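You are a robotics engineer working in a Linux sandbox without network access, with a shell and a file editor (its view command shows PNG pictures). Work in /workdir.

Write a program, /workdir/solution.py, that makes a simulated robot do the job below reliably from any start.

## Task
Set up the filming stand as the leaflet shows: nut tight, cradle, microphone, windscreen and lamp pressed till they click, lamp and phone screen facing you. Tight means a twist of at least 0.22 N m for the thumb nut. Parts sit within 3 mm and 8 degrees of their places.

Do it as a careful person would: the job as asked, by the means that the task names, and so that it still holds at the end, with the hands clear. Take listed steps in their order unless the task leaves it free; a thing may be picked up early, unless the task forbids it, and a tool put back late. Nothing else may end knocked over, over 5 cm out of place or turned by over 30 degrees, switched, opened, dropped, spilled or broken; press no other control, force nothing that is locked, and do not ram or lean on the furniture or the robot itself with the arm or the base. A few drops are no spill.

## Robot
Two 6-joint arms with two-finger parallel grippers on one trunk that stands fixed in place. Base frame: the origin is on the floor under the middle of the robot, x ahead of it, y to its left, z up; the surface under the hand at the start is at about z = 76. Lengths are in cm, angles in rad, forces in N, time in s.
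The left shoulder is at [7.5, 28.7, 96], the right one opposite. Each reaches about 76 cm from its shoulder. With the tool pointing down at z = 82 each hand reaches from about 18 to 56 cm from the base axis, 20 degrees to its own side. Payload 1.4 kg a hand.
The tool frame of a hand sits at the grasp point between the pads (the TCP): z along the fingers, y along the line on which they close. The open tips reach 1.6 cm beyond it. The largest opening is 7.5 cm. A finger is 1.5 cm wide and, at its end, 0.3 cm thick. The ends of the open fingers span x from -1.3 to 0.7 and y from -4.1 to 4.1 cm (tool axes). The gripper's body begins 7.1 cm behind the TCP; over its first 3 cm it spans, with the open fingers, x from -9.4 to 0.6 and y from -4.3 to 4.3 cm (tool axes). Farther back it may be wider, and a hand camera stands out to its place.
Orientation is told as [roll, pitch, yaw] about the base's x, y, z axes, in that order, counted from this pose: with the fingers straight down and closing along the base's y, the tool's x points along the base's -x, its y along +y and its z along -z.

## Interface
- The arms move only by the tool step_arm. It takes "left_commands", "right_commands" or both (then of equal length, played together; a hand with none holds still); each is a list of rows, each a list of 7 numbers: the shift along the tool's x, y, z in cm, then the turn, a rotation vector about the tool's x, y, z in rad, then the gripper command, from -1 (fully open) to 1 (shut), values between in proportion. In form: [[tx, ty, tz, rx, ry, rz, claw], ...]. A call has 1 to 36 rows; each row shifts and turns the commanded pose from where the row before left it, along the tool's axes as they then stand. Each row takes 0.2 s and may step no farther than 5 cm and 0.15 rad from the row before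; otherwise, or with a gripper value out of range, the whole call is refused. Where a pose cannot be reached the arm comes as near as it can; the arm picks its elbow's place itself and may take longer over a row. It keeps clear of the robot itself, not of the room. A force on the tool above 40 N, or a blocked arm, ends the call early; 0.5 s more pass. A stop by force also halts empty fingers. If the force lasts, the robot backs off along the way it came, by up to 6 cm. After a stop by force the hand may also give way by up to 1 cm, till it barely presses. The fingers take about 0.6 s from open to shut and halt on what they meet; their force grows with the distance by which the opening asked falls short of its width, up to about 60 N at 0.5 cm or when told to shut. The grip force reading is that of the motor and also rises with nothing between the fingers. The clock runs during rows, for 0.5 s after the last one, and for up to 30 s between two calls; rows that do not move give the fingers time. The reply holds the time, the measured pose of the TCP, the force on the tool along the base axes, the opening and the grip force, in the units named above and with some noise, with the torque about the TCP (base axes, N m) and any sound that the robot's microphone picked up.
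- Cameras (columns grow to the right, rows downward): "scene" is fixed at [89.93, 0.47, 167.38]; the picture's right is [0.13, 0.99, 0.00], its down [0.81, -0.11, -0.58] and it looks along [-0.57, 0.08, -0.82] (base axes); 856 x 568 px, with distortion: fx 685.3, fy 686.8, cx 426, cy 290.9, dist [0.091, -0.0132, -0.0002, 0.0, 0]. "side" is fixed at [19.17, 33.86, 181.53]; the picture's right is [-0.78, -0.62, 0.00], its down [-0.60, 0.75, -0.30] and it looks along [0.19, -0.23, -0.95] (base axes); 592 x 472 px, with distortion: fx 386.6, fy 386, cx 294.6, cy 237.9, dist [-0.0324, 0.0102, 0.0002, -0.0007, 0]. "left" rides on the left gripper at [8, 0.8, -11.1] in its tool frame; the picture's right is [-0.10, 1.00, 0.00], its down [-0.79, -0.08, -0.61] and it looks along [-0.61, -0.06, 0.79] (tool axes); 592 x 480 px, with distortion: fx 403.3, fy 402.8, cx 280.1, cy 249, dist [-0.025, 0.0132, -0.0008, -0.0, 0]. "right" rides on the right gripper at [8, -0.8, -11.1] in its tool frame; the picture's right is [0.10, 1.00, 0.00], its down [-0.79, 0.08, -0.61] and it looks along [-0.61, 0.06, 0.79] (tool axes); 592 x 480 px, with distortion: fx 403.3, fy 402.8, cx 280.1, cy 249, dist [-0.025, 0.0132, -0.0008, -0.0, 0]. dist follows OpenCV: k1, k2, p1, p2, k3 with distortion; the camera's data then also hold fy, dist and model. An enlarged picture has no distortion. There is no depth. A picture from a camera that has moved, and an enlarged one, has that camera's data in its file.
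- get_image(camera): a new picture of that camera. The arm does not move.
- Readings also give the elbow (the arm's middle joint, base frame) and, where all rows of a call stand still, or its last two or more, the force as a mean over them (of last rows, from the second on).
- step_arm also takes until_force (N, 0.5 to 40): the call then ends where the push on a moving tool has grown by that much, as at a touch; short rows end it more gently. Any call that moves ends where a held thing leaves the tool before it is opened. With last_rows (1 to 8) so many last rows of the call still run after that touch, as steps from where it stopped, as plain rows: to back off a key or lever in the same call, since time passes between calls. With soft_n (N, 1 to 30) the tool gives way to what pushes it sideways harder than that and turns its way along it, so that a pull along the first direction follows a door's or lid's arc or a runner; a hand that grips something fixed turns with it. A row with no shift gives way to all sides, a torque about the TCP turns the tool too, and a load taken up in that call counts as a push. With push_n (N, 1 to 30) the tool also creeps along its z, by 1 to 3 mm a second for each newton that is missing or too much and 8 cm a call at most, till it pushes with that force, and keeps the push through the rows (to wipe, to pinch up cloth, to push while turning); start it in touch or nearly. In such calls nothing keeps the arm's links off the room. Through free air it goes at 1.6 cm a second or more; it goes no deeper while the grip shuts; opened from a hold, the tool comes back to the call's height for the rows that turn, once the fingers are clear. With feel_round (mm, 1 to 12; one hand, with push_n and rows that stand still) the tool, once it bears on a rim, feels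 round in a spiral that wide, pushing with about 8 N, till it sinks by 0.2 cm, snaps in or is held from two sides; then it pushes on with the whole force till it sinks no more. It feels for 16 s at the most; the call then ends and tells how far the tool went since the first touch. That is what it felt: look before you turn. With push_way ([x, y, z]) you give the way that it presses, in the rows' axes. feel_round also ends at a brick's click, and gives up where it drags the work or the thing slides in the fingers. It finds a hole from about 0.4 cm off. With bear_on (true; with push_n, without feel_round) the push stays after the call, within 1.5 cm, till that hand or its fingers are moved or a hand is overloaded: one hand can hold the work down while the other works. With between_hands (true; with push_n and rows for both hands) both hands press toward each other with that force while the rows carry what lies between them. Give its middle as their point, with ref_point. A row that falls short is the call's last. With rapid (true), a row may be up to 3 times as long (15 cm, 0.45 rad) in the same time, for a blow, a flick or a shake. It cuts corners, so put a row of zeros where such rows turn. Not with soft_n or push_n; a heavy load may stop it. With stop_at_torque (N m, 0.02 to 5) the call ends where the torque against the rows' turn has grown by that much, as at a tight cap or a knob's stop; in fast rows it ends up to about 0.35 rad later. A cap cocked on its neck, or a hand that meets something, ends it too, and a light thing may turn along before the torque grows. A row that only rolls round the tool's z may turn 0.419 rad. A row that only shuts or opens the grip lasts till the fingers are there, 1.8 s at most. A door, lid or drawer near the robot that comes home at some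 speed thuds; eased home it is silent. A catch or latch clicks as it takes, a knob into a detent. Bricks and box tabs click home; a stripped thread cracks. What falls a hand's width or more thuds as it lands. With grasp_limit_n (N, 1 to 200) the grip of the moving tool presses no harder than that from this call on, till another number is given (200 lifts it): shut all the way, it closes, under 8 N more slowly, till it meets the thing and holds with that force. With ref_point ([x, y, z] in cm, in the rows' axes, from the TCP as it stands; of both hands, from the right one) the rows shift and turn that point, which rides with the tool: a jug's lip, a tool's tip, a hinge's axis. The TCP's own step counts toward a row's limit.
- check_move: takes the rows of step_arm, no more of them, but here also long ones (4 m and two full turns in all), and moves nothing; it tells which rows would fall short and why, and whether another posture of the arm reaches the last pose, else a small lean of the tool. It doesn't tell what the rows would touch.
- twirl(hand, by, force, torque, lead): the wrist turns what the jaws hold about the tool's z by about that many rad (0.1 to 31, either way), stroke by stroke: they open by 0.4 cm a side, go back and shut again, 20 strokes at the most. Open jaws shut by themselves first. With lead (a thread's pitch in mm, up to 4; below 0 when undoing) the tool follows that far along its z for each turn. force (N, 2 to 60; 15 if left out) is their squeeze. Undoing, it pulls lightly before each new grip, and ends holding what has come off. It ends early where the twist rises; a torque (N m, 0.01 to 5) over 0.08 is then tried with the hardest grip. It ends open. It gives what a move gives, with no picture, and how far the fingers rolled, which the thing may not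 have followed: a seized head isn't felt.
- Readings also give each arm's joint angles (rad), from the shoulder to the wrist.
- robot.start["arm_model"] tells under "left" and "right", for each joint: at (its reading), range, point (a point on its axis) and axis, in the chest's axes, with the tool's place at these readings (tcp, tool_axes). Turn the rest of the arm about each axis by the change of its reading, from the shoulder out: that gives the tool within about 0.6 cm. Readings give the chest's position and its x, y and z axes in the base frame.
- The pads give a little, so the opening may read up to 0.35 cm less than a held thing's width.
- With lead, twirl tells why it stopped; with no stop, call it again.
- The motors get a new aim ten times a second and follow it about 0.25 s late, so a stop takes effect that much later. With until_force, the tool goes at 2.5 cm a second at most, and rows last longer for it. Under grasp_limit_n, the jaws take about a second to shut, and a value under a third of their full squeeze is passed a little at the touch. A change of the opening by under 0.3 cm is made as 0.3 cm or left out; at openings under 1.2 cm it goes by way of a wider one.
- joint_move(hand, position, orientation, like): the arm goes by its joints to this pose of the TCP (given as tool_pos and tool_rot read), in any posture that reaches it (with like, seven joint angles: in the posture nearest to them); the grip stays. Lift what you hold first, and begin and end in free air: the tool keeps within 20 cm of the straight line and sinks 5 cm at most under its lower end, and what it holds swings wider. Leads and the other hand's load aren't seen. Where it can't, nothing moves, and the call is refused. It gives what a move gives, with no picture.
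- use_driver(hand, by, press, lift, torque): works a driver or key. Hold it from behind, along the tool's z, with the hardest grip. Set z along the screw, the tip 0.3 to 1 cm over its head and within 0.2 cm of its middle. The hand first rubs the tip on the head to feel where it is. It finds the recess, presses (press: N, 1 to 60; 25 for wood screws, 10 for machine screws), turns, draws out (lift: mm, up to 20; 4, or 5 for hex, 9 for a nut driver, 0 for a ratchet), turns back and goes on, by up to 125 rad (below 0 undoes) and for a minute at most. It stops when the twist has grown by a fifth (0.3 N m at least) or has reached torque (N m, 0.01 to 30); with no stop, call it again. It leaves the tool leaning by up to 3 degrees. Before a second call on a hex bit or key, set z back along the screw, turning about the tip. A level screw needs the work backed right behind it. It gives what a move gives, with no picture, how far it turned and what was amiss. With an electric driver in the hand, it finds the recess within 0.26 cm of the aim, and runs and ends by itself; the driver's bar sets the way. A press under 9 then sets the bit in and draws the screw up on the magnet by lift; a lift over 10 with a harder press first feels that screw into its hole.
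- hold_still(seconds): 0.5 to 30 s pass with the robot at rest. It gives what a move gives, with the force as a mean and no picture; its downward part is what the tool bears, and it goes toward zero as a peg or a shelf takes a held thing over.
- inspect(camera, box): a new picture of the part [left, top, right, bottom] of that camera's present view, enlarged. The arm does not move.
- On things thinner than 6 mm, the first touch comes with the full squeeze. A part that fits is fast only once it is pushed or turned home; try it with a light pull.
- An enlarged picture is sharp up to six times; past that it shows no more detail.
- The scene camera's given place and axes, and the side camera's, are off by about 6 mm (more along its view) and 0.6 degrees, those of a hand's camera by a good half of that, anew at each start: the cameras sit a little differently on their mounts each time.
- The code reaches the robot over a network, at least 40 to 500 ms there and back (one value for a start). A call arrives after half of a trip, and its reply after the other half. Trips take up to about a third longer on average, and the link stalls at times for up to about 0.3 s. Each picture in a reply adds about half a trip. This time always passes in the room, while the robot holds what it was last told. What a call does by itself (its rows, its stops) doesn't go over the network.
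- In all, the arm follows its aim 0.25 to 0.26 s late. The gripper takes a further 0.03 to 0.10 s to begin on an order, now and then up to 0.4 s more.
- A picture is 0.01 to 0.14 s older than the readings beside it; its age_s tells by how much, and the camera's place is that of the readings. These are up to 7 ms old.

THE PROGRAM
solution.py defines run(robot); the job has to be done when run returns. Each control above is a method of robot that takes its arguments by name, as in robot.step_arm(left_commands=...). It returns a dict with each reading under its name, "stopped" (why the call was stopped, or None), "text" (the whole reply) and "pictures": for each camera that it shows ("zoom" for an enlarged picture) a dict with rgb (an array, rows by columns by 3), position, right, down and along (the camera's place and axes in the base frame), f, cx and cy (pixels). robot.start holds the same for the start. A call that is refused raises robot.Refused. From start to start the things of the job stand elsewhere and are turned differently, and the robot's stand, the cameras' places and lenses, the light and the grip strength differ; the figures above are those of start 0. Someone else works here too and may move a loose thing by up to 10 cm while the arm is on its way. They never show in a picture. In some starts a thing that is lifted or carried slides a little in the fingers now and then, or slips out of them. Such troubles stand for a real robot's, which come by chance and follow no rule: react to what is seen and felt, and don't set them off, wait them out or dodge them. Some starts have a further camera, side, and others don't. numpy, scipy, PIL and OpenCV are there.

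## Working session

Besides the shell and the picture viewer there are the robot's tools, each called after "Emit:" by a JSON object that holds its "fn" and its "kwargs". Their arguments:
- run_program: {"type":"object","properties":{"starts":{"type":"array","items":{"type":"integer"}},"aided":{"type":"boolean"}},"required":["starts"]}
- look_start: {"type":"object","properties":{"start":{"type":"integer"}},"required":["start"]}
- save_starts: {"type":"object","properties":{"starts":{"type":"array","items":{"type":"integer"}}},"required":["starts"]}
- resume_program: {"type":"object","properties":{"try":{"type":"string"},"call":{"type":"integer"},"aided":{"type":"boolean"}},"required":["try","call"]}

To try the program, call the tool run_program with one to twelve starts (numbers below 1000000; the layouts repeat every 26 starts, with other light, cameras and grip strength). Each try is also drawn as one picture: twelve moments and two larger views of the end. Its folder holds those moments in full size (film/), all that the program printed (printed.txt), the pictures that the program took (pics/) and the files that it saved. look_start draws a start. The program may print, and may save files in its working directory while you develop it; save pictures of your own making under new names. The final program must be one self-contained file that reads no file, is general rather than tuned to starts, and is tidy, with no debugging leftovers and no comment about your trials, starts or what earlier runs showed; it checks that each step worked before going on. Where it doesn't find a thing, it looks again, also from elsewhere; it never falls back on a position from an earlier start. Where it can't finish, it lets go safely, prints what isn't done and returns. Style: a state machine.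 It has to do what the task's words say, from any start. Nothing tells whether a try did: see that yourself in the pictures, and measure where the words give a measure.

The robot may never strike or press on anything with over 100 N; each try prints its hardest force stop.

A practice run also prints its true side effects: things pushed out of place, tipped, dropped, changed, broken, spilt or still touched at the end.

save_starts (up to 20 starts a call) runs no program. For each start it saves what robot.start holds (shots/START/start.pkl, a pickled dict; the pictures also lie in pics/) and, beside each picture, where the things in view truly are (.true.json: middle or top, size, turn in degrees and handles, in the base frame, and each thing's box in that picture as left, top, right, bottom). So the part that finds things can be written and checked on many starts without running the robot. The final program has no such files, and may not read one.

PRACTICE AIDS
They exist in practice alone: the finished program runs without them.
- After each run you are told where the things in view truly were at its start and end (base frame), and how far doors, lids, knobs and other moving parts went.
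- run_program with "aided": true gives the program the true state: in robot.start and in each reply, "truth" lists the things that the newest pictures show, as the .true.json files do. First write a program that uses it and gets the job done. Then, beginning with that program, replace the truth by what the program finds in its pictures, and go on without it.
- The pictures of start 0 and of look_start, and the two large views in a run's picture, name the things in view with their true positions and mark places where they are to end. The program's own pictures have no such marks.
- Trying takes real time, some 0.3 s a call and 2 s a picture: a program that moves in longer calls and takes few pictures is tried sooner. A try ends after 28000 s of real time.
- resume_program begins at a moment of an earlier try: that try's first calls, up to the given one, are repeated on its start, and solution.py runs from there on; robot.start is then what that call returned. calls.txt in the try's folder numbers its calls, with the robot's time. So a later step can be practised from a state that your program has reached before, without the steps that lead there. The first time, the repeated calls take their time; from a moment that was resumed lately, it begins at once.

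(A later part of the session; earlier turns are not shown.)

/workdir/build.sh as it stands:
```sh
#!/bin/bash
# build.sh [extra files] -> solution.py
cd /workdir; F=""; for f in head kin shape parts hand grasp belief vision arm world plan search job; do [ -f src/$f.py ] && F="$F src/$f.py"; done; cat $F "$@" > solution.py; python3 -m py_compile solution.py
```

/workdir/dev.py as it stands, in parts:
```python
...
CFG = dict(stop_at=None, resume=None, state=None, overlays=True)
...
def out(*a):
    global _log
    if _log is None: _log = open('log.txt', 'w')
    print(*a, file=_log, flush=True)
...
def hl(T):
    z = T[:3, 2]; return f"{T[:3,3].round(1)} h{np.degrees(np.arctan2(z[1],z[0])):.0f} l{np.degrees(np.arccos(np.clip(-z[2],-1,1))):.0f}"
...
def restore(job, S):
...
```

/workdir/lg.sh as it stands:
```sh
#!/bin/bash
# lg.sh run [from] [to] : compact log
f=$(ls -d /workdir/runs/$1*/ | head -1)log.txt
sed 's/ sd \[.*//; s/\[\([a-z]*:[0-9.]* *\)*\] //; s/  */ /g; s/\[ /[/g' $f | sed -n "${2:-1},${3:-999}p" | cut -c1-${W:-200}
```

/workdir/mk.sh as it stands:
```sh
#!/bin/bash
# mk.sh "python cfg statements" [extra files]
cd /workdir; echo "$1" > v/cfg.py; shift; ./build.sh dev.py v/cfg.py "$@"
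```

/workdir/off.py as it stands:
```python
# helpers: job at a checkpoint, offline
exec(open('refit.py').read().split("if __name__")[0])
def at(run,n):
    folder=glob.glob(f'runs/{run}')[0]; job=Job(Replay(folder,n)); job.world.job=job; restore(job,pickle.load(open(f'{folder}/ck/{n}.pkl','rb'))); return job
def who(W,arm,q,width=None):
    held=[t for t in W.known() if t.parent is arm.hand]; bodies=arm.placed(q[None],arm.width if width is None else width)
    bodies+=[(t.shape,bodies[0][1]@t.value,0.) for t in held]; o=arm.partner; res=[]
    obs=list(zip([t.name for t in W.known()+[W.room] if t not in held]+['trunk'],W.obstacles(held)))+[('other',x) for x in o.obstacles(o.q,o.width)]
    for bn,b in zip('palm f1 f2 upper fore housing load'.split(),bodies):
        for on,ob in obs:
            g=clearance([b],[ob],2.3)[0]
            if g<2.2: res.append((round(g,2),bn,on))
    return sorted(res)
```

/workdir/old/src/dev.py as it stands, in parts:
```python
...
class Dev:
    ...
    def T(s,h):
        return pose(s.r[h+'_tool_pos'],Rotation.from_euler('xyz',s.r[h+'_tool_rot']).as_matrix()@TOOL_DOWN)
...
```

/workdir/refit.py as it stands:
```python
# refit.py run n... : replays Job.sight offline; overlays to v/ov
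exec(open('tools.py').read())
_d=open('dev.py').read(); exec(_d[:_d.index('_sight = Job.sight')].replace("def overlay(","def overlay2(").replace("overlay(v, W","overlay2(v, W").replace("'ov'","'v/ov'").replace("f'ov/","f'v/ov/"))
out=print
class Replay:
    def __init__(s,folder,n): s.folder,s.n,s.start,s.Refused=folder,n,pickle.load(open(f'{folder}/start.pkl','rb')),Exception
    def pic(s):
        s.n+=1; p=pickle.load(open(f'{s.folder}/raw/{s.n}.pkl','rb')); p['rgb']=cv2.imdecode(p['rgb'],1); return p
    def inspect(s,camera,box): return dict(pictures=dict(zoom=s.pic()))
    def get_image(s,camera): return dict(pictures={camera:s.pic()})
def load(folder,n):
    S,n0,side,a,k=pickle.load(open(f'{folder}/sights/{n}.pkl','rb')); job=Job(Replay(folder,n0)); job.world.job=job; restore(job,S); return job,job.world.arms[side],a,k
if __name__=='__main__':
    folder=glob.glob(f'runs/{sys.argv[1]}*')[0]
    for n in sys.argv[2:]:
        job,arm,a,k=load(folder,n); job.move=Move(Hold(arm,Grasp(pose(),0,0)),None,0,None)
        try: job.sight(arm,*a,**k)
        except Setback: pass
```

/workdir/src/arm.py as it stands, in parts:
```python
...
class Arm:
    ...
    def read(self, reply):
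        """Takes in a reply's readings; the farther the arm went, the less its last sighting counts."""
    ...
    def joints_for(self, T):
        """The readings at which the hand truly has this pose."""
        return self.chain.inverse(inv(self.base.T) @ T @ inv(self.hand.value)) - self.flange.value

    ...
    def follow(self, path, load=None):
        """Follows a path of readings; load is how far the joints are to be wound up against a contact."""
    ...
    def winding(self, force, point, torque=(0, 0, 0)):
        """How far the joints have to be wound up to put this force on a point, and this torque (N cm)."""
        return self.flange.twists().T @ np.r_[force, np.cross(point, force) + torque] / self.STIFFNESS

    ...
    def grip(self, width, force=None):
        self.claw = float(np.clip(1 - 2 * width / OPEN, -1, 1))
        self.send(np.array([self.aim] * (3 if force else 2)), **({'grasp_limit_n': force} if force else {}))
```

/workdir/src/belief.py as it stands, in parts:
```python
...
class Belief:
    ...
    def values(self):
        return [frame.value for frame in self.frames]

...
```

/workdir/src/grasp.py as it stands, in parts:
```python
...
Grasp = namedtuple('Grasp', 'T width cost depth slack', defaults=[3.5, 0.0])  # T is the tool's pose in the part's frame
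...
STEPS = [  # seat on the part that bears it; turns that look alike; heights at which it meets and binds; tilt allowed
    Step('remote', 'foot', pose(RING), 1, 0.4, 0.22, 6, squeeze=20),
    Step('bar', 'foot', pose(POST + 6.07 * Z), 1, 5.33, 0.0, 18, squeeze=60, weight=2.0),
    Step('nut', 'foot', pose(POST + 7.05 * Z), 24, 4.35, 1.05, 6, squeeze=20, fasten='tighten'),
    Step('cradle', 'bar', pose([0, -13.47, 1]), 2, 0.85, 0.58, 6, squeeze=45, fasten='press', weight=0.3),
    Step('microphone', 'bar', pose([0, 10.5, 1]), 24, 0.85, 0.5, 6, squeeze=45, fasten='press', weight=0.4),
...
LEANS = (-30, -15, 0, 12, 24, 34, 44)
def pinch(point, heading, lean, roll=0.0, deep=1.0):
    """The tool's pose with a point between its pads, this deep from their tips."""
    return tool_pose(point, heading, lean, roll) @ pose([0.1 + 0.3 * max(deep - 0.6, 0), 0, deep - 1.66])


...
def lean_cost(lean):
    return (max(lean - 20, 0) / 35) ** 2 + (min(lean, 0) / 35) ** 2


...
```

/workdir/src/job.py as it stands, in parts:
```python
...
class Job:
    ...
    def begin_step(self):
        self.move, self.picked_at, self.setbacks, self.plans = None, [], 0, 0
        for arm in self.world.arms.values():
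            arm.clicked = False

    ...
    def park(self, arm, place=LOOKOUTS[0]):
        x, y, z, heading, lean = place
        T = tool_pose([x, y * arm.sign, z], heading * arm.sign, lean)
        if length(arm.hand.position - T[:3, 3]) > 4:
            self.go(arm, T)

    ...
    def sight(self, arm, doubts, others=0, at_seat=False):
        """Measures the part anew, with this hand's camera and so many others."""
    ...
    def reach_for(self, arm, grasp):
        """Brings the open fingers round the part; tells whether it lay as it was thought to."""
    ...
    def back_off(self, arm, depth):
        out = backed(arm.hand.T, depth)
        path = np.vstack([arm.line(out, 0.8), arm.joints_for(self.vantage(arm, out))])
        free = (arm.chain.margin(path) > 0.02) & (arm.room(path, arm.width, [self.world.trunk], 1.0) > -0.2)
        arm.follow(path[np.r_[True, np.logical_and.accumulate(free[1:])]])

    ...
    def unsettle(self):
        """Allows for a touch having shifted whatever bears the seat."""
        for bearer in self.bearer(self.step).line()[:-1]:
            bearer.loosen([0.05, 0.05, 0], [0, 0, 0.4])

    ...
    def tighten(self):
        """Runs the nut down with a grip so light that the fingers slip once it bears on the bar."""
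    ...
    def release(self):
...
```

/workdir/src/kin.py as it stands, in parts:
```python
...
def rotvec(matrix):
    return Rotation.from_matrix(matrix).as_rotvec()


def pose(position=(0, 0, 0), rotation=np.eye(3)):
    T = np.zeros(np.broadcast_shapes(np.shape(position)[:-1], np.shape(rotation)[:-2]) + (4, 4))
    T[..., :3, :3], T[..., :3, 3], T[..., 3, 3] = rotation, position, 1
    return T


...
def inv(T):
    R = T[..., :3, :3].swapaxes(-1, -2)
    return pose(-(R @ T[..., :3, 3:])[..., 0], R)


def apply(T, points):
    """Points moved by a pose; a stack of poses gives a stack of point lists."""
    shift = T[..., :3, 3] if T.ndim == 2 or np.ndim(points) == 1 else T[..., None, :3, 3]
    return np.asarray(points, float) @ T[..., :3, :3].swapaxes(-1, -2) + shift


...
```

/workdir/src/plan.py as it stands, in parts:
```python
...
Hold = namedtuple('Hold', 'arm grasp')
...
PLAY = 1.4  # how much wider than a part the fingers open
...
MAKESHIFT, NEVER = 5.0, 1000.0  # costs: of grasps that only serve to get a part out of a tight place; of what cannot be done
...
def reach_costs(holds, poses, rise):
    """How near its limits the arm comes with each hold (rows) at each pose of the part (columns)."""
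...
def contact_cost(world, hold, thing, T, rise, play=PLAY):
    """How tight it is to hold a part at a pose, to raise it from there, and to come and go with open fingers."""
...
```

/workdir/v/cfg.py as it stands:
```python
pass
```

View /workdir/runs/050_start101/film.png

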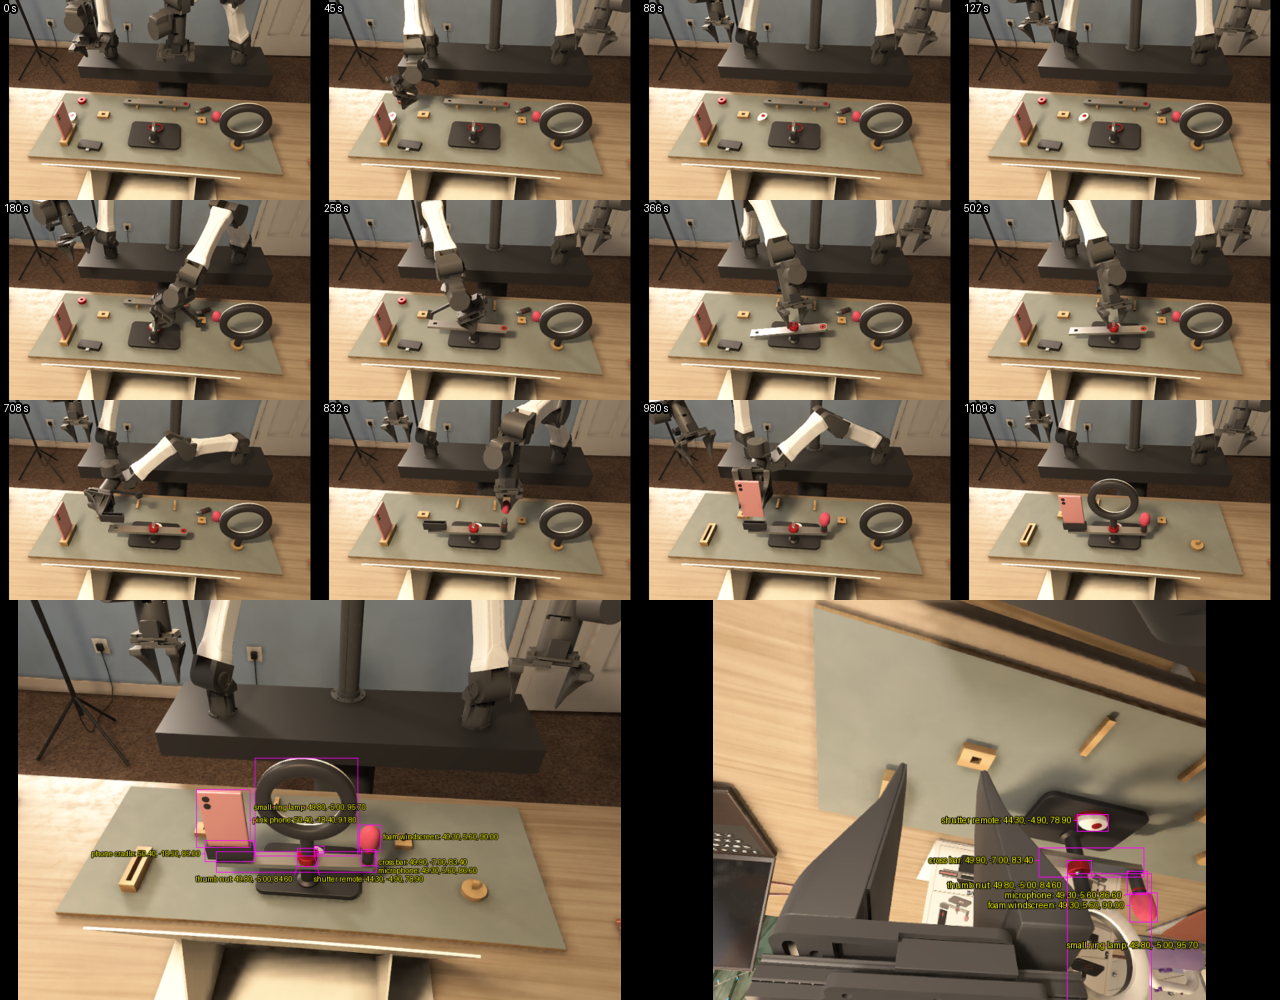

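```bash
cd /workdir && sed -n '/^def snapshot/,/^def [a-qs-z]/p' dev.py | head -40; cat > t37.py <<'EOF'
exec(open('off.py').read())
import re
for folder in sorted(glob.glob(f'runs/{sys.argv[1]}*')):
    run=os.path.basename(folder); job=None; line=run+':'
    for l in open(f'{folder}/log.txt'):
        m=re.match(r'== (\d+) (\S+) (\w+)',l)
        if m and (m[2],m[3]) in [('bar','release'),('nut','seat'),('nut','tighten'),('nut','release'),('cradle','press'),('microphone','seat'),('microphone','press'),('windscreen','press'),('phone','release'),('-','check')]:
            if job is None: job=at(run,int(m[1]))
            else: restore(job,pickle.load(open(f'{folder}/ck/{m[1]}.pkl','rb')))
            W=job.world; R=inv(W.things['foot'].T)@W.things['bar'].T
            line+=f' {m[2][:3]}.{m[3][:3]} {10*(apply(R,[0,-13.47,1])[0]-2.8):+.1f}'
            if m[3]=='tighten': line+=f'(tilt {np.degrees(R[2,1]):.1f})'
    print(line)
EOF
python3 t37.py 050; python3 t37.py 044
```

```text
def snapshot(job):
    W = job.world; F = W.belief.frames
    return dict(values=W.belief.values(), parents=[F.index(f.parent) if f.parent else None for f in F], cov=W.belief.covariance,
                missing=[t.name for t in W.missing], votes={t.name: v for t, v in W.votes.items()}, todo=[s.part + '_' * (s.on == 'board') for s in job.todo], shaded=[s.part for s in job.shaded], fastened=[t.name for t in job.fastened],
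                arms={h: {k: v for k, v in vars(a).items() if isinstance(v, (np.ndarray, float, int))} | dict(q=a.q) for h, a in W.arms.items()},
                extra={k: v for k, v in vars(job).items() if isinstance(v, (np.ndarray, float, int, bool, str))})
def restore(job, S):
    W = job.world; F = W.belief.frames
    for f, p in zip(F, S['parents']): f.parent = None if p is None else F[p]
    for h, a in W.arms.items():
        d = dict(S['arms'][h]); a.flange.reading = d.pop('q'); vars(a).update(d)
    W.belief.set(S['values']); W.belief.covariance = S['cov']; W.missing = {W.things[n] for n in S['missing']}
    W.votes.update({W.things[n]: v for n, v in S.get('votes', {}).items()})
    job.fastened = {W.things[n] for n in S.get('fastened', [])}
    by = {s.part: s for s in STEPS} | {s.part + '_': aside(s) for s in STEPS}; job.shaded = [by[n] for n in S.get('shaded', [])]; job.todo = [by[n] for n in S['todo']]; vars(job).update(S['extra'])
def patch(cls, name, after):
050_start101: bar.rel +0.4 nut.sea +0.9 nut.tig +1.2(tilt 14.9) nut.rel -0.0 cra.pre +3.9 mic.sea +4.1 mic.pre +4.0 win.pre +5.5 pho.rel +5.9 -.che +5.7
050_start102: bar.rel +0.1 nut.sea +1.5 nut.tig +1.7(tilt 14.8) nut.rel +0.0 cra.pre +4.3 mic.sea +4.7 mic.pre +5.2 win.pre +5.0 pho.rel +5.2 -.che +5.4
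050_start103: bar.rel -0.5 nut.sea +0.2 nut.tig +0.3(tilt 13.2) nut.rel -0.0 cra.pre -2.4 mic.sea -2.3 mic.pre -3.0 win.pre -2.8 pho.rel -2.4 -.che -2.4
050_start104: bar.rel +1.2 nut.sea +1.1 nut.tig +1.2(tilt 14.9) nut.rel +0.0 cra.pre -2.3 mic.sea -2.4 mic.pre -1.9 win.pre -1.9 pho.rel -1.7 pho.rel -1.9 -.che -2.0
050_start105: bar.rel +0.6 nut.sea +1.3 nut.tig +1.5(tilt 14.9) nut.rel -0.0 cra.pre -1.9 mic.sea -2.6 mic.pre -2.3 win.pre -2.3 pho.rel -2.2 -.che -2.2
050_start106: bar.rel +0.7 nut.sea +1.2 nut.tig +1.7(tilt 15.0) nut.rel -0.0 cra.pre -2.8 mic.sea -2.7 mic.pre -2.5 win.pre -2.1 pho.rel -1.6 -.che -1.9
050_start107: bar.rel -0.0 nut.sea +0.2 nut.tig +0.9(tilt 15.0) nut.rel -0.0 cra.pre -2.6 mic.sea -4.7 mic.pre -3.9 win.pre -3.8 pho.rel -3.6 -.che -4.3
050_start108: bar.rel -0.6 nut.sea +0.7 nut.tig +0.7(tilt 13.7) nut.rel -0.0 cra.pre -2.3 mic.sea -2.2 mic.pre -2.5 win.pre -1.5 pho.rel -1.6 -.che -1.5
050_start109: bar.rel +0.3 nut.sea +1.1 nut.tig +1.1(tilt 14.9) nut.rel -0.0 cra.pre +3.8 mic.sea +4.1 mic.pre +4.2 win.pre +4.0 pho.rel +4.3 -.che +4.2
050_start110: bar.rel +0.4 nut.sea +1.2 nut.tig +1.5(tilt 14.4) nut.rel -0.0 cra.pre +3.3 mic.sea +2.8 mic.pre +3.7 win.pre +3.1 pho.rel +3.5 -.che +2.8
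044_start100: bar.rel -0.4 nut.sea +0.7 nut.tig +0.8(tilt 13.8) nut.rel -0.0 cra.pre +2.2 mic.sea +3.0 mic.pre +2.2 win.pre +2.4 pho.rel +2.3 -.che +2.3
044_start90: bar.rel +0.1 nut.sea +0.7 nut.tig +0.7(tilt 13.4) nut.tig -0.8(tilt 0.8) nut.tig -1.1(tilt 0.0) nut.tig -1.4(tilt 0.0) nut.rel +0.0 cra.pre -2.7 mic.sea -3.0 mic.pre -2.6 win.pre -2.7 pho.rel -2.7 -.che -3.0
044_start91: bar.rel +0.9 nut.sea +1.7 nut.tig +1.5(tilt 14.9) nut.rel +0.0 cra.pre +5.8 mic.sea +5.0 mic.pre +5.2 win.pre +5.6 pho.rel +5.9 -.che +5.8
044_start92: bar.rel -1.8 nut.sea +0.8 nut.tig +0.5(tilt 13.3) nut.tig -4.2(tilt 0.6) nut.rel -0.0 cra.pre -5.8 mic.sea -5.9 mic.pre -5.9 win.pre -6.0 pho.rel -5.7 -.che -5.9
044_start93: bar.rel +0.8 nut.sea +0.7 nut.tig +0.7(tilt 13.2) nut.rel -0.0 cra.pre -2.7 mic.sea -3.2 mic.pre -3.1 win.pre -3.2 pho.rel -2.5 -.che -2.9
044_start95: bar.rel +1.4 nut.sea -0.2 nut.tig -0.1(tilt 8.0) nut.rel -0.0 cra.pre -0.1 mic.sea +0.2 mic.pre +0.1 win.pre +2.0 pho.rel +2.1 pho.rel +1.8 -.che +2.2
044_start96: bar.rel +0.1 nut.sea +0.8 nut.tig +0.9(tilt 13.9) nut.rel +0.0 cra.pre +5.4 mic.sea +5.4 mic.pre +5.1 win.pre +5.2 pho.rel +6.0 -.che +6.1
044_start97: bar.rel -0.3 nut.sea +1.0 nut.sea +1.1 nut.tig +1.5(tilt 14.9) nut.rel +0.0 cra.pre +3.5 mic.sea +3.8 mic.pre +4.4 win.pre +3.8 pho.rel +3.8 pho.rel +3.9 -.che +4.1
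044_start98: bar.rel +0.8 nut.sea +1.3 nut.tig +1.2(tilt 14.9) nut.rel -0.0 cra.pre +4.9 mic.sea +5.1 mic.pre +5.4 win.pre +4.4 pho.rel +4.9 -.che +4.9
044_start99: bar.rel -0.5 nut.sea +1.4 nut.tig +1.3(tilt 14.8) nut.rel -0.0 cra.pre -2.5
```

```bash
cd /workdir && grep -n "sights" dev.py | cut -c1-260; cat > t38.py <<'EOF'
exec(open('off.py').read())
import re
for folder in sorted(glob.glob(f'runs/{sys.argv[1]}*')):
    run=os.path.basename(folder); line=run[4:]+':'; marks={}
    for l in open(f'{folder}/log.txt'):
        m=re.match(r'== (\d+) (\S+) (\w+)',l)
        if m: marks.setdefault((m[2],m[3]),int(m[1]))
    a,b,c,d=marks['nut','tighten'],marks['nut','release'],marks['cradle','seat'],marks['cradle','release']
    job=at(run,a); last=None
    for n in sorted(int(re.findall(r'\d+',os.path.basename(f))[0]) for f in glob.glob(f'{folder}/sights/*')):
        if b-32<n<=b+6 or c<=n<=d+6:
            S=pickle.load(open(glob.glob(f'{folder}/sights/{n}.*')[0],'rb')); S=S if isinstance(S,dict) and 'values' in S else [x for x in (S.values() if isinstance(S,dict) else S) if isinstance(x,dict) and 'values' in x][0]
            restore(job,S); W=job.world; R=inv(W.things['foot'].T)@W.things['bar'].T
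            tag='T' if n<=b else 'R' if n<=b+6 else 'C' if n<=d else 'E'
            line+=(' '+tag if tag!=last else '')+f' {10*(apply(R,[0,-13.47,1])[0]-2.8):+.1f}'; last=tag
    print(line)
EOF
python3 t38.py 050; python3 t38.py 044
```

```text
111:    os.makedirs('sights', exist_ok=True); n = job.world.robot.n; S = snapshot(job); r = _sight(job, arm, *a, **k)
112:    pickle.dump((S, n, arm.side, a, k), open(f'sights/{job.world.robot.n}.pkl', 'wb')); return r
start101: T +6.2 R -0.0 C +4.6 +4.6 +4.6 +3.9 E +3.9
start102: T +7.2 R +0.0 C +4.3 +4.2 +4.4 +4.4 E +4.3
start103: T -2.0 R -0.0 C -3.1 -3.1 -2.8 -2.6 E -2.4
start104: T -1.2 R +0.0 C -2.5 -2.4 -2.5 -2.5 E -2.3
start105: T -0.8 R -0.0 C -2.4 -2.3 -2.0 -2.3 E -1.9
start106: T -1.6 R -0.0 C -2.3 -2.1 -3.0 -2.9 E -2.8
start107: T -1.1 R -0.0 C -3.2 -3.2 -2.8 -2.9 E -2.6
start108: T -2.3 R -0.0 C -2.4 -2.5 -2.2 -2.2 E -2.3
start109: T -0.6 -2.1 R -0.0 C +2.2 +2.4 +3.7 +3.8 E +3.8
start110: T +2.9 +6.6 R -0.0 C +3.8 +3.8 +3.7 +3.4 E +3.3
start100: T +2.5 +5.0 R -0.0 C +3.1 +2.9 +2.5 +2.3 +2.3 +2.3 +2.2 +2.2 +2.2 +2.2 +2.2 +2.2 +2.2 +2.2 E +2.2
start90: T -1.4 -1.5 -1.5 -1.5 R +0.0 C -2.8 -2.4 -2.5 -2.6 -2.6 -2.6 -2.8 -2.7 E -2.7
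start91: T -0.7 -1.2 R +0.0 C +5.4 +5.5 +5.5 +5.6 E +5.8
start92: T -4.2 -4.6 -4.7 -4.8 R -0.0 C -6.0 -6.0 -6.1 -5.9 E -5.8
start93: T -0.0 -1.3 -1.5 -1.6 R -0.0 C -3.1 -3.1 -2.7 -2.6 E -2.7
start95: T +2.2 R -0.0 C +0.2 +0.0 -0.1 -0.2 E -0.1
start96: T +3.2 +5.4 R +0.0 C +5.5 +5.5 +5.5 +5.5 E +5.4
start97: T +8.7 R +0.0 C +3.5 +3.5 +3.6 +3.3 E +3.5
start98: T +3.8 +7.3 R -0.0 C +4.8 +4.8 +5.0 +4.8 E +4.9
start99: T -1.1 R -0.0 C -2.8 -2.6 -2.9 -2.6 E -2.5
```

```bash
cd /workdir && for r in 050_start101 050_start103; do W=150 ./lg.sh $r | grep -B22 -A3 "nut release" | cut -c1-130; done; sed -n 84,120p dev.py | cut -c1-240
```

```text
 291 push rows 2 F [-1.2 0.6 -0.3] M [-0.15 -0.07 -0.01] w 3.33 off [0.1 0.1 0.2]
 292 push rows 2 F [-2.2 -0.7 0. ] M [-0.1 0.03 0.04] w 3.33 off [0.1 0.1 0.2]
 293 push rows 2 F [-3.3 -3.6 -0.5] M [0.19 0. 0.05] w 3.33 off [0.1 0.1 0.2]
 294 push rows 2 F [-1.3 0.2 -1.1] M [-0.1 0.01 0. ] w 3.3 off [0.1 0.1 0.2]
 295 push rows 2 F [-3.7 -1.4 1.2] M [-0.05 -0.03 0.02] w 3.3 off [0.1 0.1 0.2]
 296 push rows 2 F [-3.3 -2.5 0.4] M [0.02 0.03 0.04] w 3.3 off [0.1 0.1 0.2]
 297 push rows 2 F [-1. -2.2 0.6] M [-0.06 0.03 0.01] w 3.3 off [0.1 0.1 0.2]
 298 push rows 2 F [-0.9 0.5 0.1] M [-0.29 0.1 -0.05] w 3.3 off [0.1 0.1 0.2]
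 299 push rows 2 F [-3. -3.7 -0.2] M [-0.01 0.03 -0.01] w 3.3 off [0.1 0.1 0.2]
 300 push rows 2 F [-2.7 -3.9 -0.3] M [0.11 -0.05 0.05] w 3.3 off [0.1 0.1 0.2]
 301 push rows 1 F [-1.7 -2. 0.8] M [0.19 -0.02 -0.05] w 3.3 off [0.1 0.1 0.2]
 304 grip right 0.0 9 -> 3.43 9.9
 305 push rows 22 F [-2.4 -3.1 -1.7] M [-0.07 0.1 0.17] w 3.43 off [0.1 0.1 0.2]
 309 see nut 0.68 toseat [0.1 0.1 -0.2]mm [0.2 0.5 -4.7]
 309 settle True in 0 err [-1.1 0.7 -0.6] 0.6deg margin 0.79
 310 grip right 0.0 45 -> 3.33 50.0
 311 push rows 2 F [-1.2 0.6 -2.1] M [-0.16 0. 0.26] w 3.33 off [0.1 0.1 -0.2]
 312 push rows 2 F [0.8 0.8 -3.7] M [-0.2 0.01 0.33] w 3.33 off [0.1 0.1 -0.2]
 313 push rows 2 F [-3.2 -2.6 0.2] M [-0.05 -0.06 0.39] w 3.33 off [0.1 0.1 -0.2]
 314 push rows 2 F [1.6 2.4 -4.1] M [-0.23 -0.05 0.35] w 3.33 off [0.1 0.1 -0.2]
 315 push rows 2 F [-2.7 -2.1 0.1] M [0. 0.05 0.51] w 3.33 off [0.1 0.1 -0.2]
 316 push rows 1 F [-2.6 -2.5 0.4] M [0.41 0.02 0.2 ] w 3.33 off [0.1 0.1 -0.2]
== 316 nut release clock 616 real 1143 cpu 90 mem 560
 320 see nut 0.66 toseat [0.2 -0. -0.1]mm [-0. 0.2 -0.2]
== 320 cradle plan clock 620 real 1150 cpu 91 mem 560
 route R3.2[-1.2 -2.2 1.6] [54.3 -24.7 78.4] h-97 l12 > [30. -8.5 78.6] h63 l12 _ L3.2[-1.2 -3.4 1.6] [29.5 -9.5 78.6] h-121 l12 >
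 185 push rows 2 F [0.1 -0.2 -1.1] M [-0.1 0.4 0.07] w 3.33 off [-0. -0.1 0.4]
 186 push rows 2 F [0.5 0.2 -1.9] M [-0.1 0.4 0.04] w 3.33 off [-0. -0.1 0.4]
 187 push rows 2 F [-1.6 1.1 -1. ] M [-0.14 -0.32 0.08] w 3.33 off [-0. -0.1 0.4]
 188 push rows 2 F [1.3 -1.4 0. ] M [0. 0.43 0.07] w 3.33 off [-0. -0.1 0.4]
 189 push rows 2 F [0.2 -0.3 -2.9] M [-0.03 0.5 0.07] w 3.33 off [-0. -0.1 0.4]
 190 push rows 2 F [-2.1 1. -0.4] M [-0.09 0.01 0.08] w 3.33 off [-0. -0.1 0.4]
 191 push rows 2 F [-2.5 1.5 -1.2] M [-0.1 0.07 0.03] w 3.33 off [-0. -0.1 0.4]
 192 push rows 2 F [-3.6 1.2 1.1] M [-0.09 -0.4 0.05] w 3.33 off [-0. -0.1 0.4]
 193 push rows 2 F [-1.4 -0.1 -2.9] M [0.08 0.38 0.05] w 3.33 off [-0. -0.1 0.4]
 194 push rows 2 F [-2. 1. -4.1] M [0.01 0.14 0.06] w 3.33 off [-0. -0.1 0.4]
 195 push rows 1 F [2.3 -0.4 -4.8] M [-0.02 -0.02 -0.04] w 3.33 off [-0. -0.1 0.4]
 198 grip left 0.0 9 -> 3.46 7.1
 199 push rows 31 F [-3.1 1. -1.2] M [0.01 0.06 0.14] w 3.39 off [-0. -0.1 0.4]
 203 see nut 0.77 toseat [-0. -0.1 -0.4]mm [-0.1 -0.4 -5.6]
 203 settle True in 0 err [-1. -0.6 0.6] 0.4deg margin 0.64
 204 grip left 0.0 45 -> 3.36 41.3
 205 push rows 2 F [1.4 -1.7 -0.2] M [0.18 -0.11 0.24] w 3.36 off [-0. -0.1 -0.4]
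 206 push rows 2 F [-2.7 -0.1 0.3] M [0.23 0. 0.24] w 3.36 off [-0. -0.1 -0.4]
 207 push rows 2 F [-0.3 -1.3 0. ] M [0.19 -0.02 0.15] w 3.33 off [-0. -0.1 -0.4]
 208 push rows 2 F [0.7 -2. 0.2] M [0.19 -0.04 0.33] w 3.33 off [-0. -0.1 -0.4]
 209 push rows 2 F [1.1 -1.7 0.1] M [0.18 0.02 0.45] w 3.33 off [-0. -0.1 -0.4]
 210 push rows 1 F [2.9 -1.3 0.5] M [0.03 -0.01 0.02] w 3.33 off [-0. -0.1 -0.4]
== 210 nut release clock 519 real 988 cpu 54 mem 388
 214 see nut 0.63 toseat [-0.2 -0. -0.2]mm [-0.2 -0.2 0.2]
== 214 cradle plan clock 523 real 997 cpu 55 mem 388
 route L3.2[-1.2 3. 1.6] [27.5 -10.8 78.7] h-113 l12 > [43.1 8.2 103.3] h-43 l57 ^ R1.6[-0. -3. 2.5] [38.2 5. 101.2] h71 l53 > [44
def _settle(arm, ok, T, point=None, **k):
    local = np.zeros(3) if point is None else apply(inv(arm._from), point)
    out(f"  {arm.robot.n} settle {bool(ok)} in {arm.robot.n-arm._n0} err {((apply(arm.hand.T,local)-apply(T,local))*10).round(1)} {angle_between(T,arm.hand.T):.1f}deg margin {arm.chain.margin(arm.q):.2f}")
_s = Arm.settle
def _settle0(arm, *a, **k):
    arm._n0, arm._from = arm.robot.n, arm.hand.T; return _s(arm, *a, **k)
Arm.settle = _settle0
patch(World, 'learn', _learn); patch(World, 'measure', _measure); patch(Arm, 'settle', _settle)
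patch(Arm, 'grip', lambda a, r, w, f=None: out(f"  {a.robot.n} grip {a.side} {w:.1f} {f} -> {a.width} {a.robot.last[a.side+'_grasp_force']}") if f else None)
def _look(W, views, *a, **k): W.looked = getattr(W, 'looked', [])[-5:] + [(W.robot.n, views)] if W.missing else []
patch(World, 'look', _look)
def _closer(W, r, thing, results): out(f"  closer {thing.name} {[(round(float(s), 2), apply(T, thing.shape.middle).round().tolist()) for s, T in results[:4]]} -> {r[0]:.2f}")
patch(Search, 'look_closer', _closer)
def _found(S, found):
    W = S.world
    out('  find', *[f"{t.name[:3]} {r[0][0]:.2f} {apply(r[0][1], t.shape.middle).round(1)} up{r[0][1][2,:3].round(1)}" for t, r in found.items()])
    for n, views in W.looked: dump(W, views, n)
    W.looked = []
patch(Search, 'run', _found)
def _route(R, m):
    s, T = '  route', R.thing.T
    while m:
        s += f" {m.hold.arm.side[0].upper()}{m.hold.grasp.width:.1f}{m.hold.grasp.T[:3,3].round(1)} {hl(T@m.hold.grasp.T)} > {hl(m.goal@m.hold.grasp.T)}{' ^' if m.aloft else ' _' if m.onward else ''}"; T = m.goal; m = m.onward
    out(s, f'cost {R.cheapest()[1]:.1f}')
patch(Route, 'solve', _route)
_sight = Job.sight
def _sight0(job, arm, *a, **k):
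    os.makedirs('sights', exist_ok=True); n = job.world.robot.n; S = snapshot(job); r = _sight(job, arm, *a, **k)
    pickle.dump((S, n, arm.side, a, k), open(f'sights/{job.world.robot.n}.pkl', 'wb')); return r
Job.sight = _sight0
def _follow(arm, r, path, load=None):
    J = arm.robot.job
    held = [t for t in J.world.things.values() if t.parent is arm.hand]
    if held: arm_c, arm.centre = arm.centre, apply(held[0].value, held[0].shape.middle)
    with open('lags.pkl', 'ab') as f: pickle.dump(dict(n=arm.robot.n, side=arm.side, held=held[0].name if held else None, loaded=load is not None, before=arm._before, q=arm.q, target=np.array(path)[-3:], cmd=arm.chain.inverse(arm.aim), droo
    if held: arm.centre = arm_c
    if load is not None and J.todo:
```

```bash
cd /workdir && cat > v/expsq.py <<'EOF'
def experiment(job, spy):
    W = job.world; bar, foot, nut = (W.things[n] for n in ('bar', 'foot', 'nut'))
    f0 = foot.T
    def report(tag):
        R = inv(foot.T) @ bar.T; F = inv(f0) @ foot.T
        out('SQ', tag, f'end {10*(apply(R,[0,-13.47,1])[0]-2.8):+.1f} mid {10*(R[0,3]-2.8):+.1f} foot yaw {np.degrees(F[1,0]):+.2f}', (F[:2, 3] * 10).round(1))
    for round_ in range(CFG.get('rounds', 2)):
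        job.todo = [STEPS[1]._replace(weight=0.0, squeeze=15)]; job.begin_step()
        holds = [Hold(arm, Grasp(pinch([0, y, 0.5], heading, lean, deep=0.7), 3.0, lean_cost(lean) + 0.3 * (14 - abs(y))))
                 for arm in W.arms.values() for y in (-14, -11, 10) for heading in (90, -90) for lean in LEANS]
        costs = reach_costs(holds, bar.T[None], 0.0)[:, 0] + [h.grasp.cost for h in holds]
        costs += [contact_cost(W, h, bar, bar.T, 0.0) if c < NEVER else 0 for h, c in zip(holds, costs)]
        arm, grasp = holds[costs.argmin()]; out('SQ hold', arm.side, grasp.T[:3, 3], hl(bar.T @ grasp.T), costs.min())
        job.park(arm.partner)
        job.reach_for(arm, grasp); report('before')
        arm.grip(0, 15)
        start = arm.hand.position; need = (foot.T @ STEPS[1].seat @ grasp.T)[0, 3] - (bar.T @ grasp.T)[0, 3]; way = np.sign(need) * X
        goal = arm.joints_for(pose(need * X) @ arm.hand.T)
        for force in np.arange(0, 6.1, 0.5):
            if abs(need) - (arm.hand.position - start) @ way > 0.02:
                arm.follow([goal] * 2, arm.winding(force * way, arm.hand.position))
                out('SQ  force', force, 'need', round(10 * need, 1), 'went', (10 * (arm.hand.position - start)).round(1), arm.force)
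        arm.follow([arm.q], 0)
        arm.grip(grasp.width + PLAY)
        job.unsettle()
        job.sight(arm, [([0.03, 0.03, 0.02], [0.2, 0.2, 1.5])], 1); report('after')
        job.back_off(arm, grasp.depth)
        job.sight(arm, [([0.03, 0.03, 0.02], [0.2, 0.2, 1.5])], 2); report('backed')
        job.todo = [STEPS[2], STEPS[3]]; job.begin_step()
        snug = job.snug
        def logged(arm, room):
            before = arm.hand.T; ok = snug(arm, room)
            out('SQ snug', ok, 'turned', round(math.degrees(rotvec(arm.hand.T[:3, :3] @ before[:3, :3].T)[2]), 1)); return ok
        job.snug = logged; job.tighten(); job.snug = snug
        job.release()
EOF
./mk.sh "CFG.update(resume=('/workdir/runs/050_start101',320), state='plan', rounds=2)" v/expsq.py
```

```text
(no output)
```

Emit:
{"fn": "resume_program", "kwargs": {"try": "050_start101", "call": 320}}

```text
start 101: the program ran to its end; ended at 763 s after 102 calls; force stops 0; side effects: none; picture: runs/051_start101/film.png
truly, at the start (base frame, cm): shutter remote middle [40.4, -39.1, 77.5], turned 21.0 degrees; cross bar middle [30.0, -6.0, 78.4], turned -90.0 degrees; pink phone middle [49.5, -37.0, 84.2], turned 0.0 degrees; thumb nut middle [30.3, -38.4, 77.6], turned -40.0 degrees; phone cradle middle [54.1, -27.8, 77.7], turned -95.0 degrees; microphone middle [32.3, 14.0, 77.9], turned -63.0 degrees; foam windscreen middle [36.2, 18.9, 78.9], turned 10.0 degrees; small ring lamp middle [49.0, 25.0, 87.6], turned -90.0 degrees; filming stand work board middle [42.0, -5.0, 78.0], turned -90.0 degrees; filming stand foot middle [47.0, -5.0, 82.6], turned -90.0 degrees
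truly, at the end (base frame, cm): shutter remote middle [44.2, -5.0, 78.9], turned -90.0 degrees; cross bar middle [49.8, -7.0, 83.4], turned -90.0 degrees; pink phone middle [49.5, -37.0, 84.2], turned 0.0 degrees; thumb nut middle [49.8, -5.0, 84.6], turned 67.0 degrees; phone cradle middle [54.1, -27.8, 77.7], turned -95.0 degrees; microphone middle [32.8, 14.2, 78.0], turned 27.0 degrees; foam windscreen middle [36.2, 18.9, 78.9], turned 10.0 degrees; small ring lamp middle [49.0, 25.0, 87.6], turned -90.0 degrees; filming stand foot middle [47.0, -5.0, 82.6], turned -90.0 degrees; filming stand work board middle [42.0, -5.0, 78.0], turned -90.0 degrees; leaflet middle [72.0, -5.0, 89.3], turned -90.0 degrees
```

```bash
cd /workdir && grep -h -A8 "Traceback" runs/051*/log.txt;  grep -h "SQ\|SETB\|Error" runs/051*/log.txt | sed 's/  */ /g'; ./mk.sh "CFG.update(resume=('/workdir/runs/050_start103',214), state='plan', rounds=2)" v/expsq.py
```

```text
SQ hold right [ -0. -14.51 1.32] [ 50.7 -18.6 83.8] h95 l24 0.6968103041940806
SQ before end +4.0 mid -0.0 foot yaw +0.04 [-0.1 0.1]
SQ force 0.0 need -4.4 went [-0.5 0.3 0.1] [ 4.3 -0.8 1.4]
SQ force 0.5 need -4.4 went [-2.1 0.3 -0. ] [ 2.5 -0.3 -1.1]
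SQ force 1.0 need -4.4 went [-2.9 0.3 0.1] [ 5.2 -0.1 -0.3]
SQ force 1.5 need -4.4 went [-3.4 0.3 -0.1] [1.6 0. 0. ]
SQ force 2.0 need -4.4 went [-4. 0.3 -0.1] [3.6 0.3 0.1]
SQ force 2.5 need -4.4 went [-4.5 0.5 -0.2] [ 4.2 -0.2 0.6]
SQ after end +2.9 mid +0.1 foot yaw -0.04 [-0. 0.2]
SQ backed end +2.8 mid -0.0 foot yaw -0.07 [-0.1 0.2]
SQ snug True turned -4.6
SQ hold right [ -0. -14.51 1.32] [ 50.4 -18.6 83.8] h94 l24 0.6518766870790599
SQ before end +1.4 mid -0.0 foot yaw +0.00 [-0.2 0.3]
SQ force 0.0 need -1.5 went [-0.1 0.2 0.3] [ 3.2 -0.1 1. ]
SQ force 0.5 need -1.5 went [-0.3 0.1 0.3] [ 3. 0.2 -1. ]
SQ force 1.0 need -1.5 went [-1. 0.2 0.2] [ 2.2 -0.4 0.1]
SQ force 1.5 need -1.5 went [-2.5 0.4 -0.1] [ 5. 0.4 -0.1]
SQ after end +1.1 mid +0.1 foot yaw -0.06 [-0.2 0.3]
SQ backed end +1.0 mid -0.1 foot yaw -0.10 [-0.3 0.3]
SQ snug True turned -5.9
```

Emit:
{"fn": "resume_program", "kwargs": {"try": "050_start103", "call": 214}}

```text
start 103: the program ran to its end; ended at 766 s after 118 calls; force stops 0; side effects: none; picture: runs/052_start103/film.png
truly, at the start (base frame, cm): shutter remote middle [34.0, -17.5, 77.5], turned -176.0 degrees; cross bar middle [25.0, 14.0, 78.4], turned -90.0 degrees; pink phone middle [44.5, -17.0, 84.2], turned 0.0 degrees; thumb nut middle [40.2, -9.9, 77.6], turned 127.0 degrees; phone cradle middle [28.8, -7.2, 77.7], turned -110.0 degrees; microphone middle [39.5, 36.7, 77.9], turned -139.0 degrees; foam windscreen middle [26.5, 40.5, 78.9], turned 174.0 degrees; small ring lamp middle [44.0, 45.0, 87.6], turned -90.0 degrees; filming stand work board middle [37.0, 15.0, 78.0], turned -90.0 degrees; filming stand foot middle [42.0, 15.0, 82.6], turned -90.0 degrees; dragon t-shirt middle [35.5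, -60.4, 80.1], its own corners (two of the hem, then the upper outer ends) [[21.9, -56.0, 76.2], [35.5, -58.6, 76.1], [26.9, -68.0, 76.3], [28.5, -52.6, 76.1]], the middle of its top edge [49.4, -61.3, 76.9], 13% lying open; leaflet middle [67.0, 15.0, 89.3], turned -90.0 degrees
truly, at the end (base frame, cm): shutter remote middle [39.2, 15.0, 78.9], turned -90.0 degrees; cross bar middle [44.8, 13.0, 83.4], turned -92.0 degrees; pink phone middle [44.5, -17.0, 84.2], turned 0.0 degrees; thumb nut middle [44.8, 15.0, 84.6], turned 132.0 degrees; phone cradle middle [28.8, -7.1, 77.7], turned -110.0 degrees; microphone middle [39.8, 36.3, 78.0], turned -49.0 degrees; foam windscreen middle [26.5, 40.5, 78.9], turned 174.0 degrees; small ring lamp middle [44.0, 45.0, 87.6], turned -90.0 degrees; filming stand foot middle [42.0, 15.0, 82.6], turned -90.0 degrees; filming stand work board middle [37.0, 15.0, 78.0], turned -90.0 degrees; leaflet middle [67.0, 15.0, 89.3], turned -90.0 degrees; dragon t-shirt middle [35.5, -60.4, 80.1], its own corners (two of the hem, then the upper outer ends) [[21.9, -56.0, 76.2], [35.5, -58.6, 76.1], [26.9, -68.0, 76.3], [28.5, -52.6, 76.1]], the middle of its top edge [49.4, -61.3, 76.9], 13% lying open
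```

```bash
cd /workdir && grep -h -A8 "Traceback" runs/052*/log.txt;  grep -h "SQ\|SETB\|Error" runs/052*/log.txt | sed 's/  */ /g'
```

```text
SQ hold right [ -0. -14.51 1.32] [44.8 -0.7 84. ] h87 l24 0.41391748097478126
SQ before end -2.7 mid +0.4 foot yaw +0.01 [-0.3 -0.5]
SQ force 0.0 need 3.0 went [ 1.6 -1.6 -0.4] [-3.1 -1.4 -0.2]
SQ force 0.5 need 3.0 went [ 0.9 -0.3 -0.3] [-3.5 -1.6 1.3]
SQ force 1.0 need 3.0 went [ 2.4 -1.8 -0.3] [-1.8 -1.8 0.6]
SQ force 1.5 need 3.0 went [ 1.5 -0.2 0.3] [1.5 0.8 1.6]
SQ force 2.0 need 3.0 went [ 3. -1.9 0.4] [0.9 0.5 1.7]
SQ after end -1.9 mid +0.3 foot yaw -0.04 [-0.1 -0.6]
SQ backed end -2.1 mid +0.2 foot yaw -0.04 [-0.4 -0.4]
SQ snug True turned -12.4
SQ hold right [ -0. -14.51 1.32] [44.7 -0.8 84. ] h87 l24 0.40297284629880165
SQ before end -3.6 mid +0.3 foot yaw -0.08 [-0.4 -0.7]
SQ force 0.0 need 4.0 went [ 1.2 -1.8 -0.4] [-3. -2.7 -0.3]
SQ force 0.5 need 4.0 went [ 1.7 -1.7 -0.5] [-4.2 -2.6 -0.7]
SQ force 1.0 need 4.0 went [ 2.3 -2.1 -0.4] [-3.3 -1.6 0.8]
SQ force 1.5 need 4.0 went [ 2.5 -1.9 -0.5] [-4.3 -4.3 1.3]
SQ force 2.0 need 4.0 went [ 2.7 -1.9 -0.2] [-2.3 -1.6 1. ]
SQ force 2.5 need 4.0 went [ 3.1 -1.8 -0.4] [-3.8 -3.3 0.5]
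SQ force 3.0 need 4.0 went [ 3.4 -1.8 -0.3] [-3.3 -3.6 0.5]
SQ force 3.5 need 4.0 went [ 3.7 -1.8 -0.3] [-4.2 -3. -0.2]
SQ force 4.0 need 4.0 went [ 4.1 -1.9 -0.3] [-5. -3. 1.2]
SQ after end -1.9 mid +0.2 foot yaw -0.04 [-0.2 -0.8]
SQ backed end -2.0 mid +0.2 foot yaw -0.07 [-0.3 -0.6]
SQ snug True turned -10.5
```

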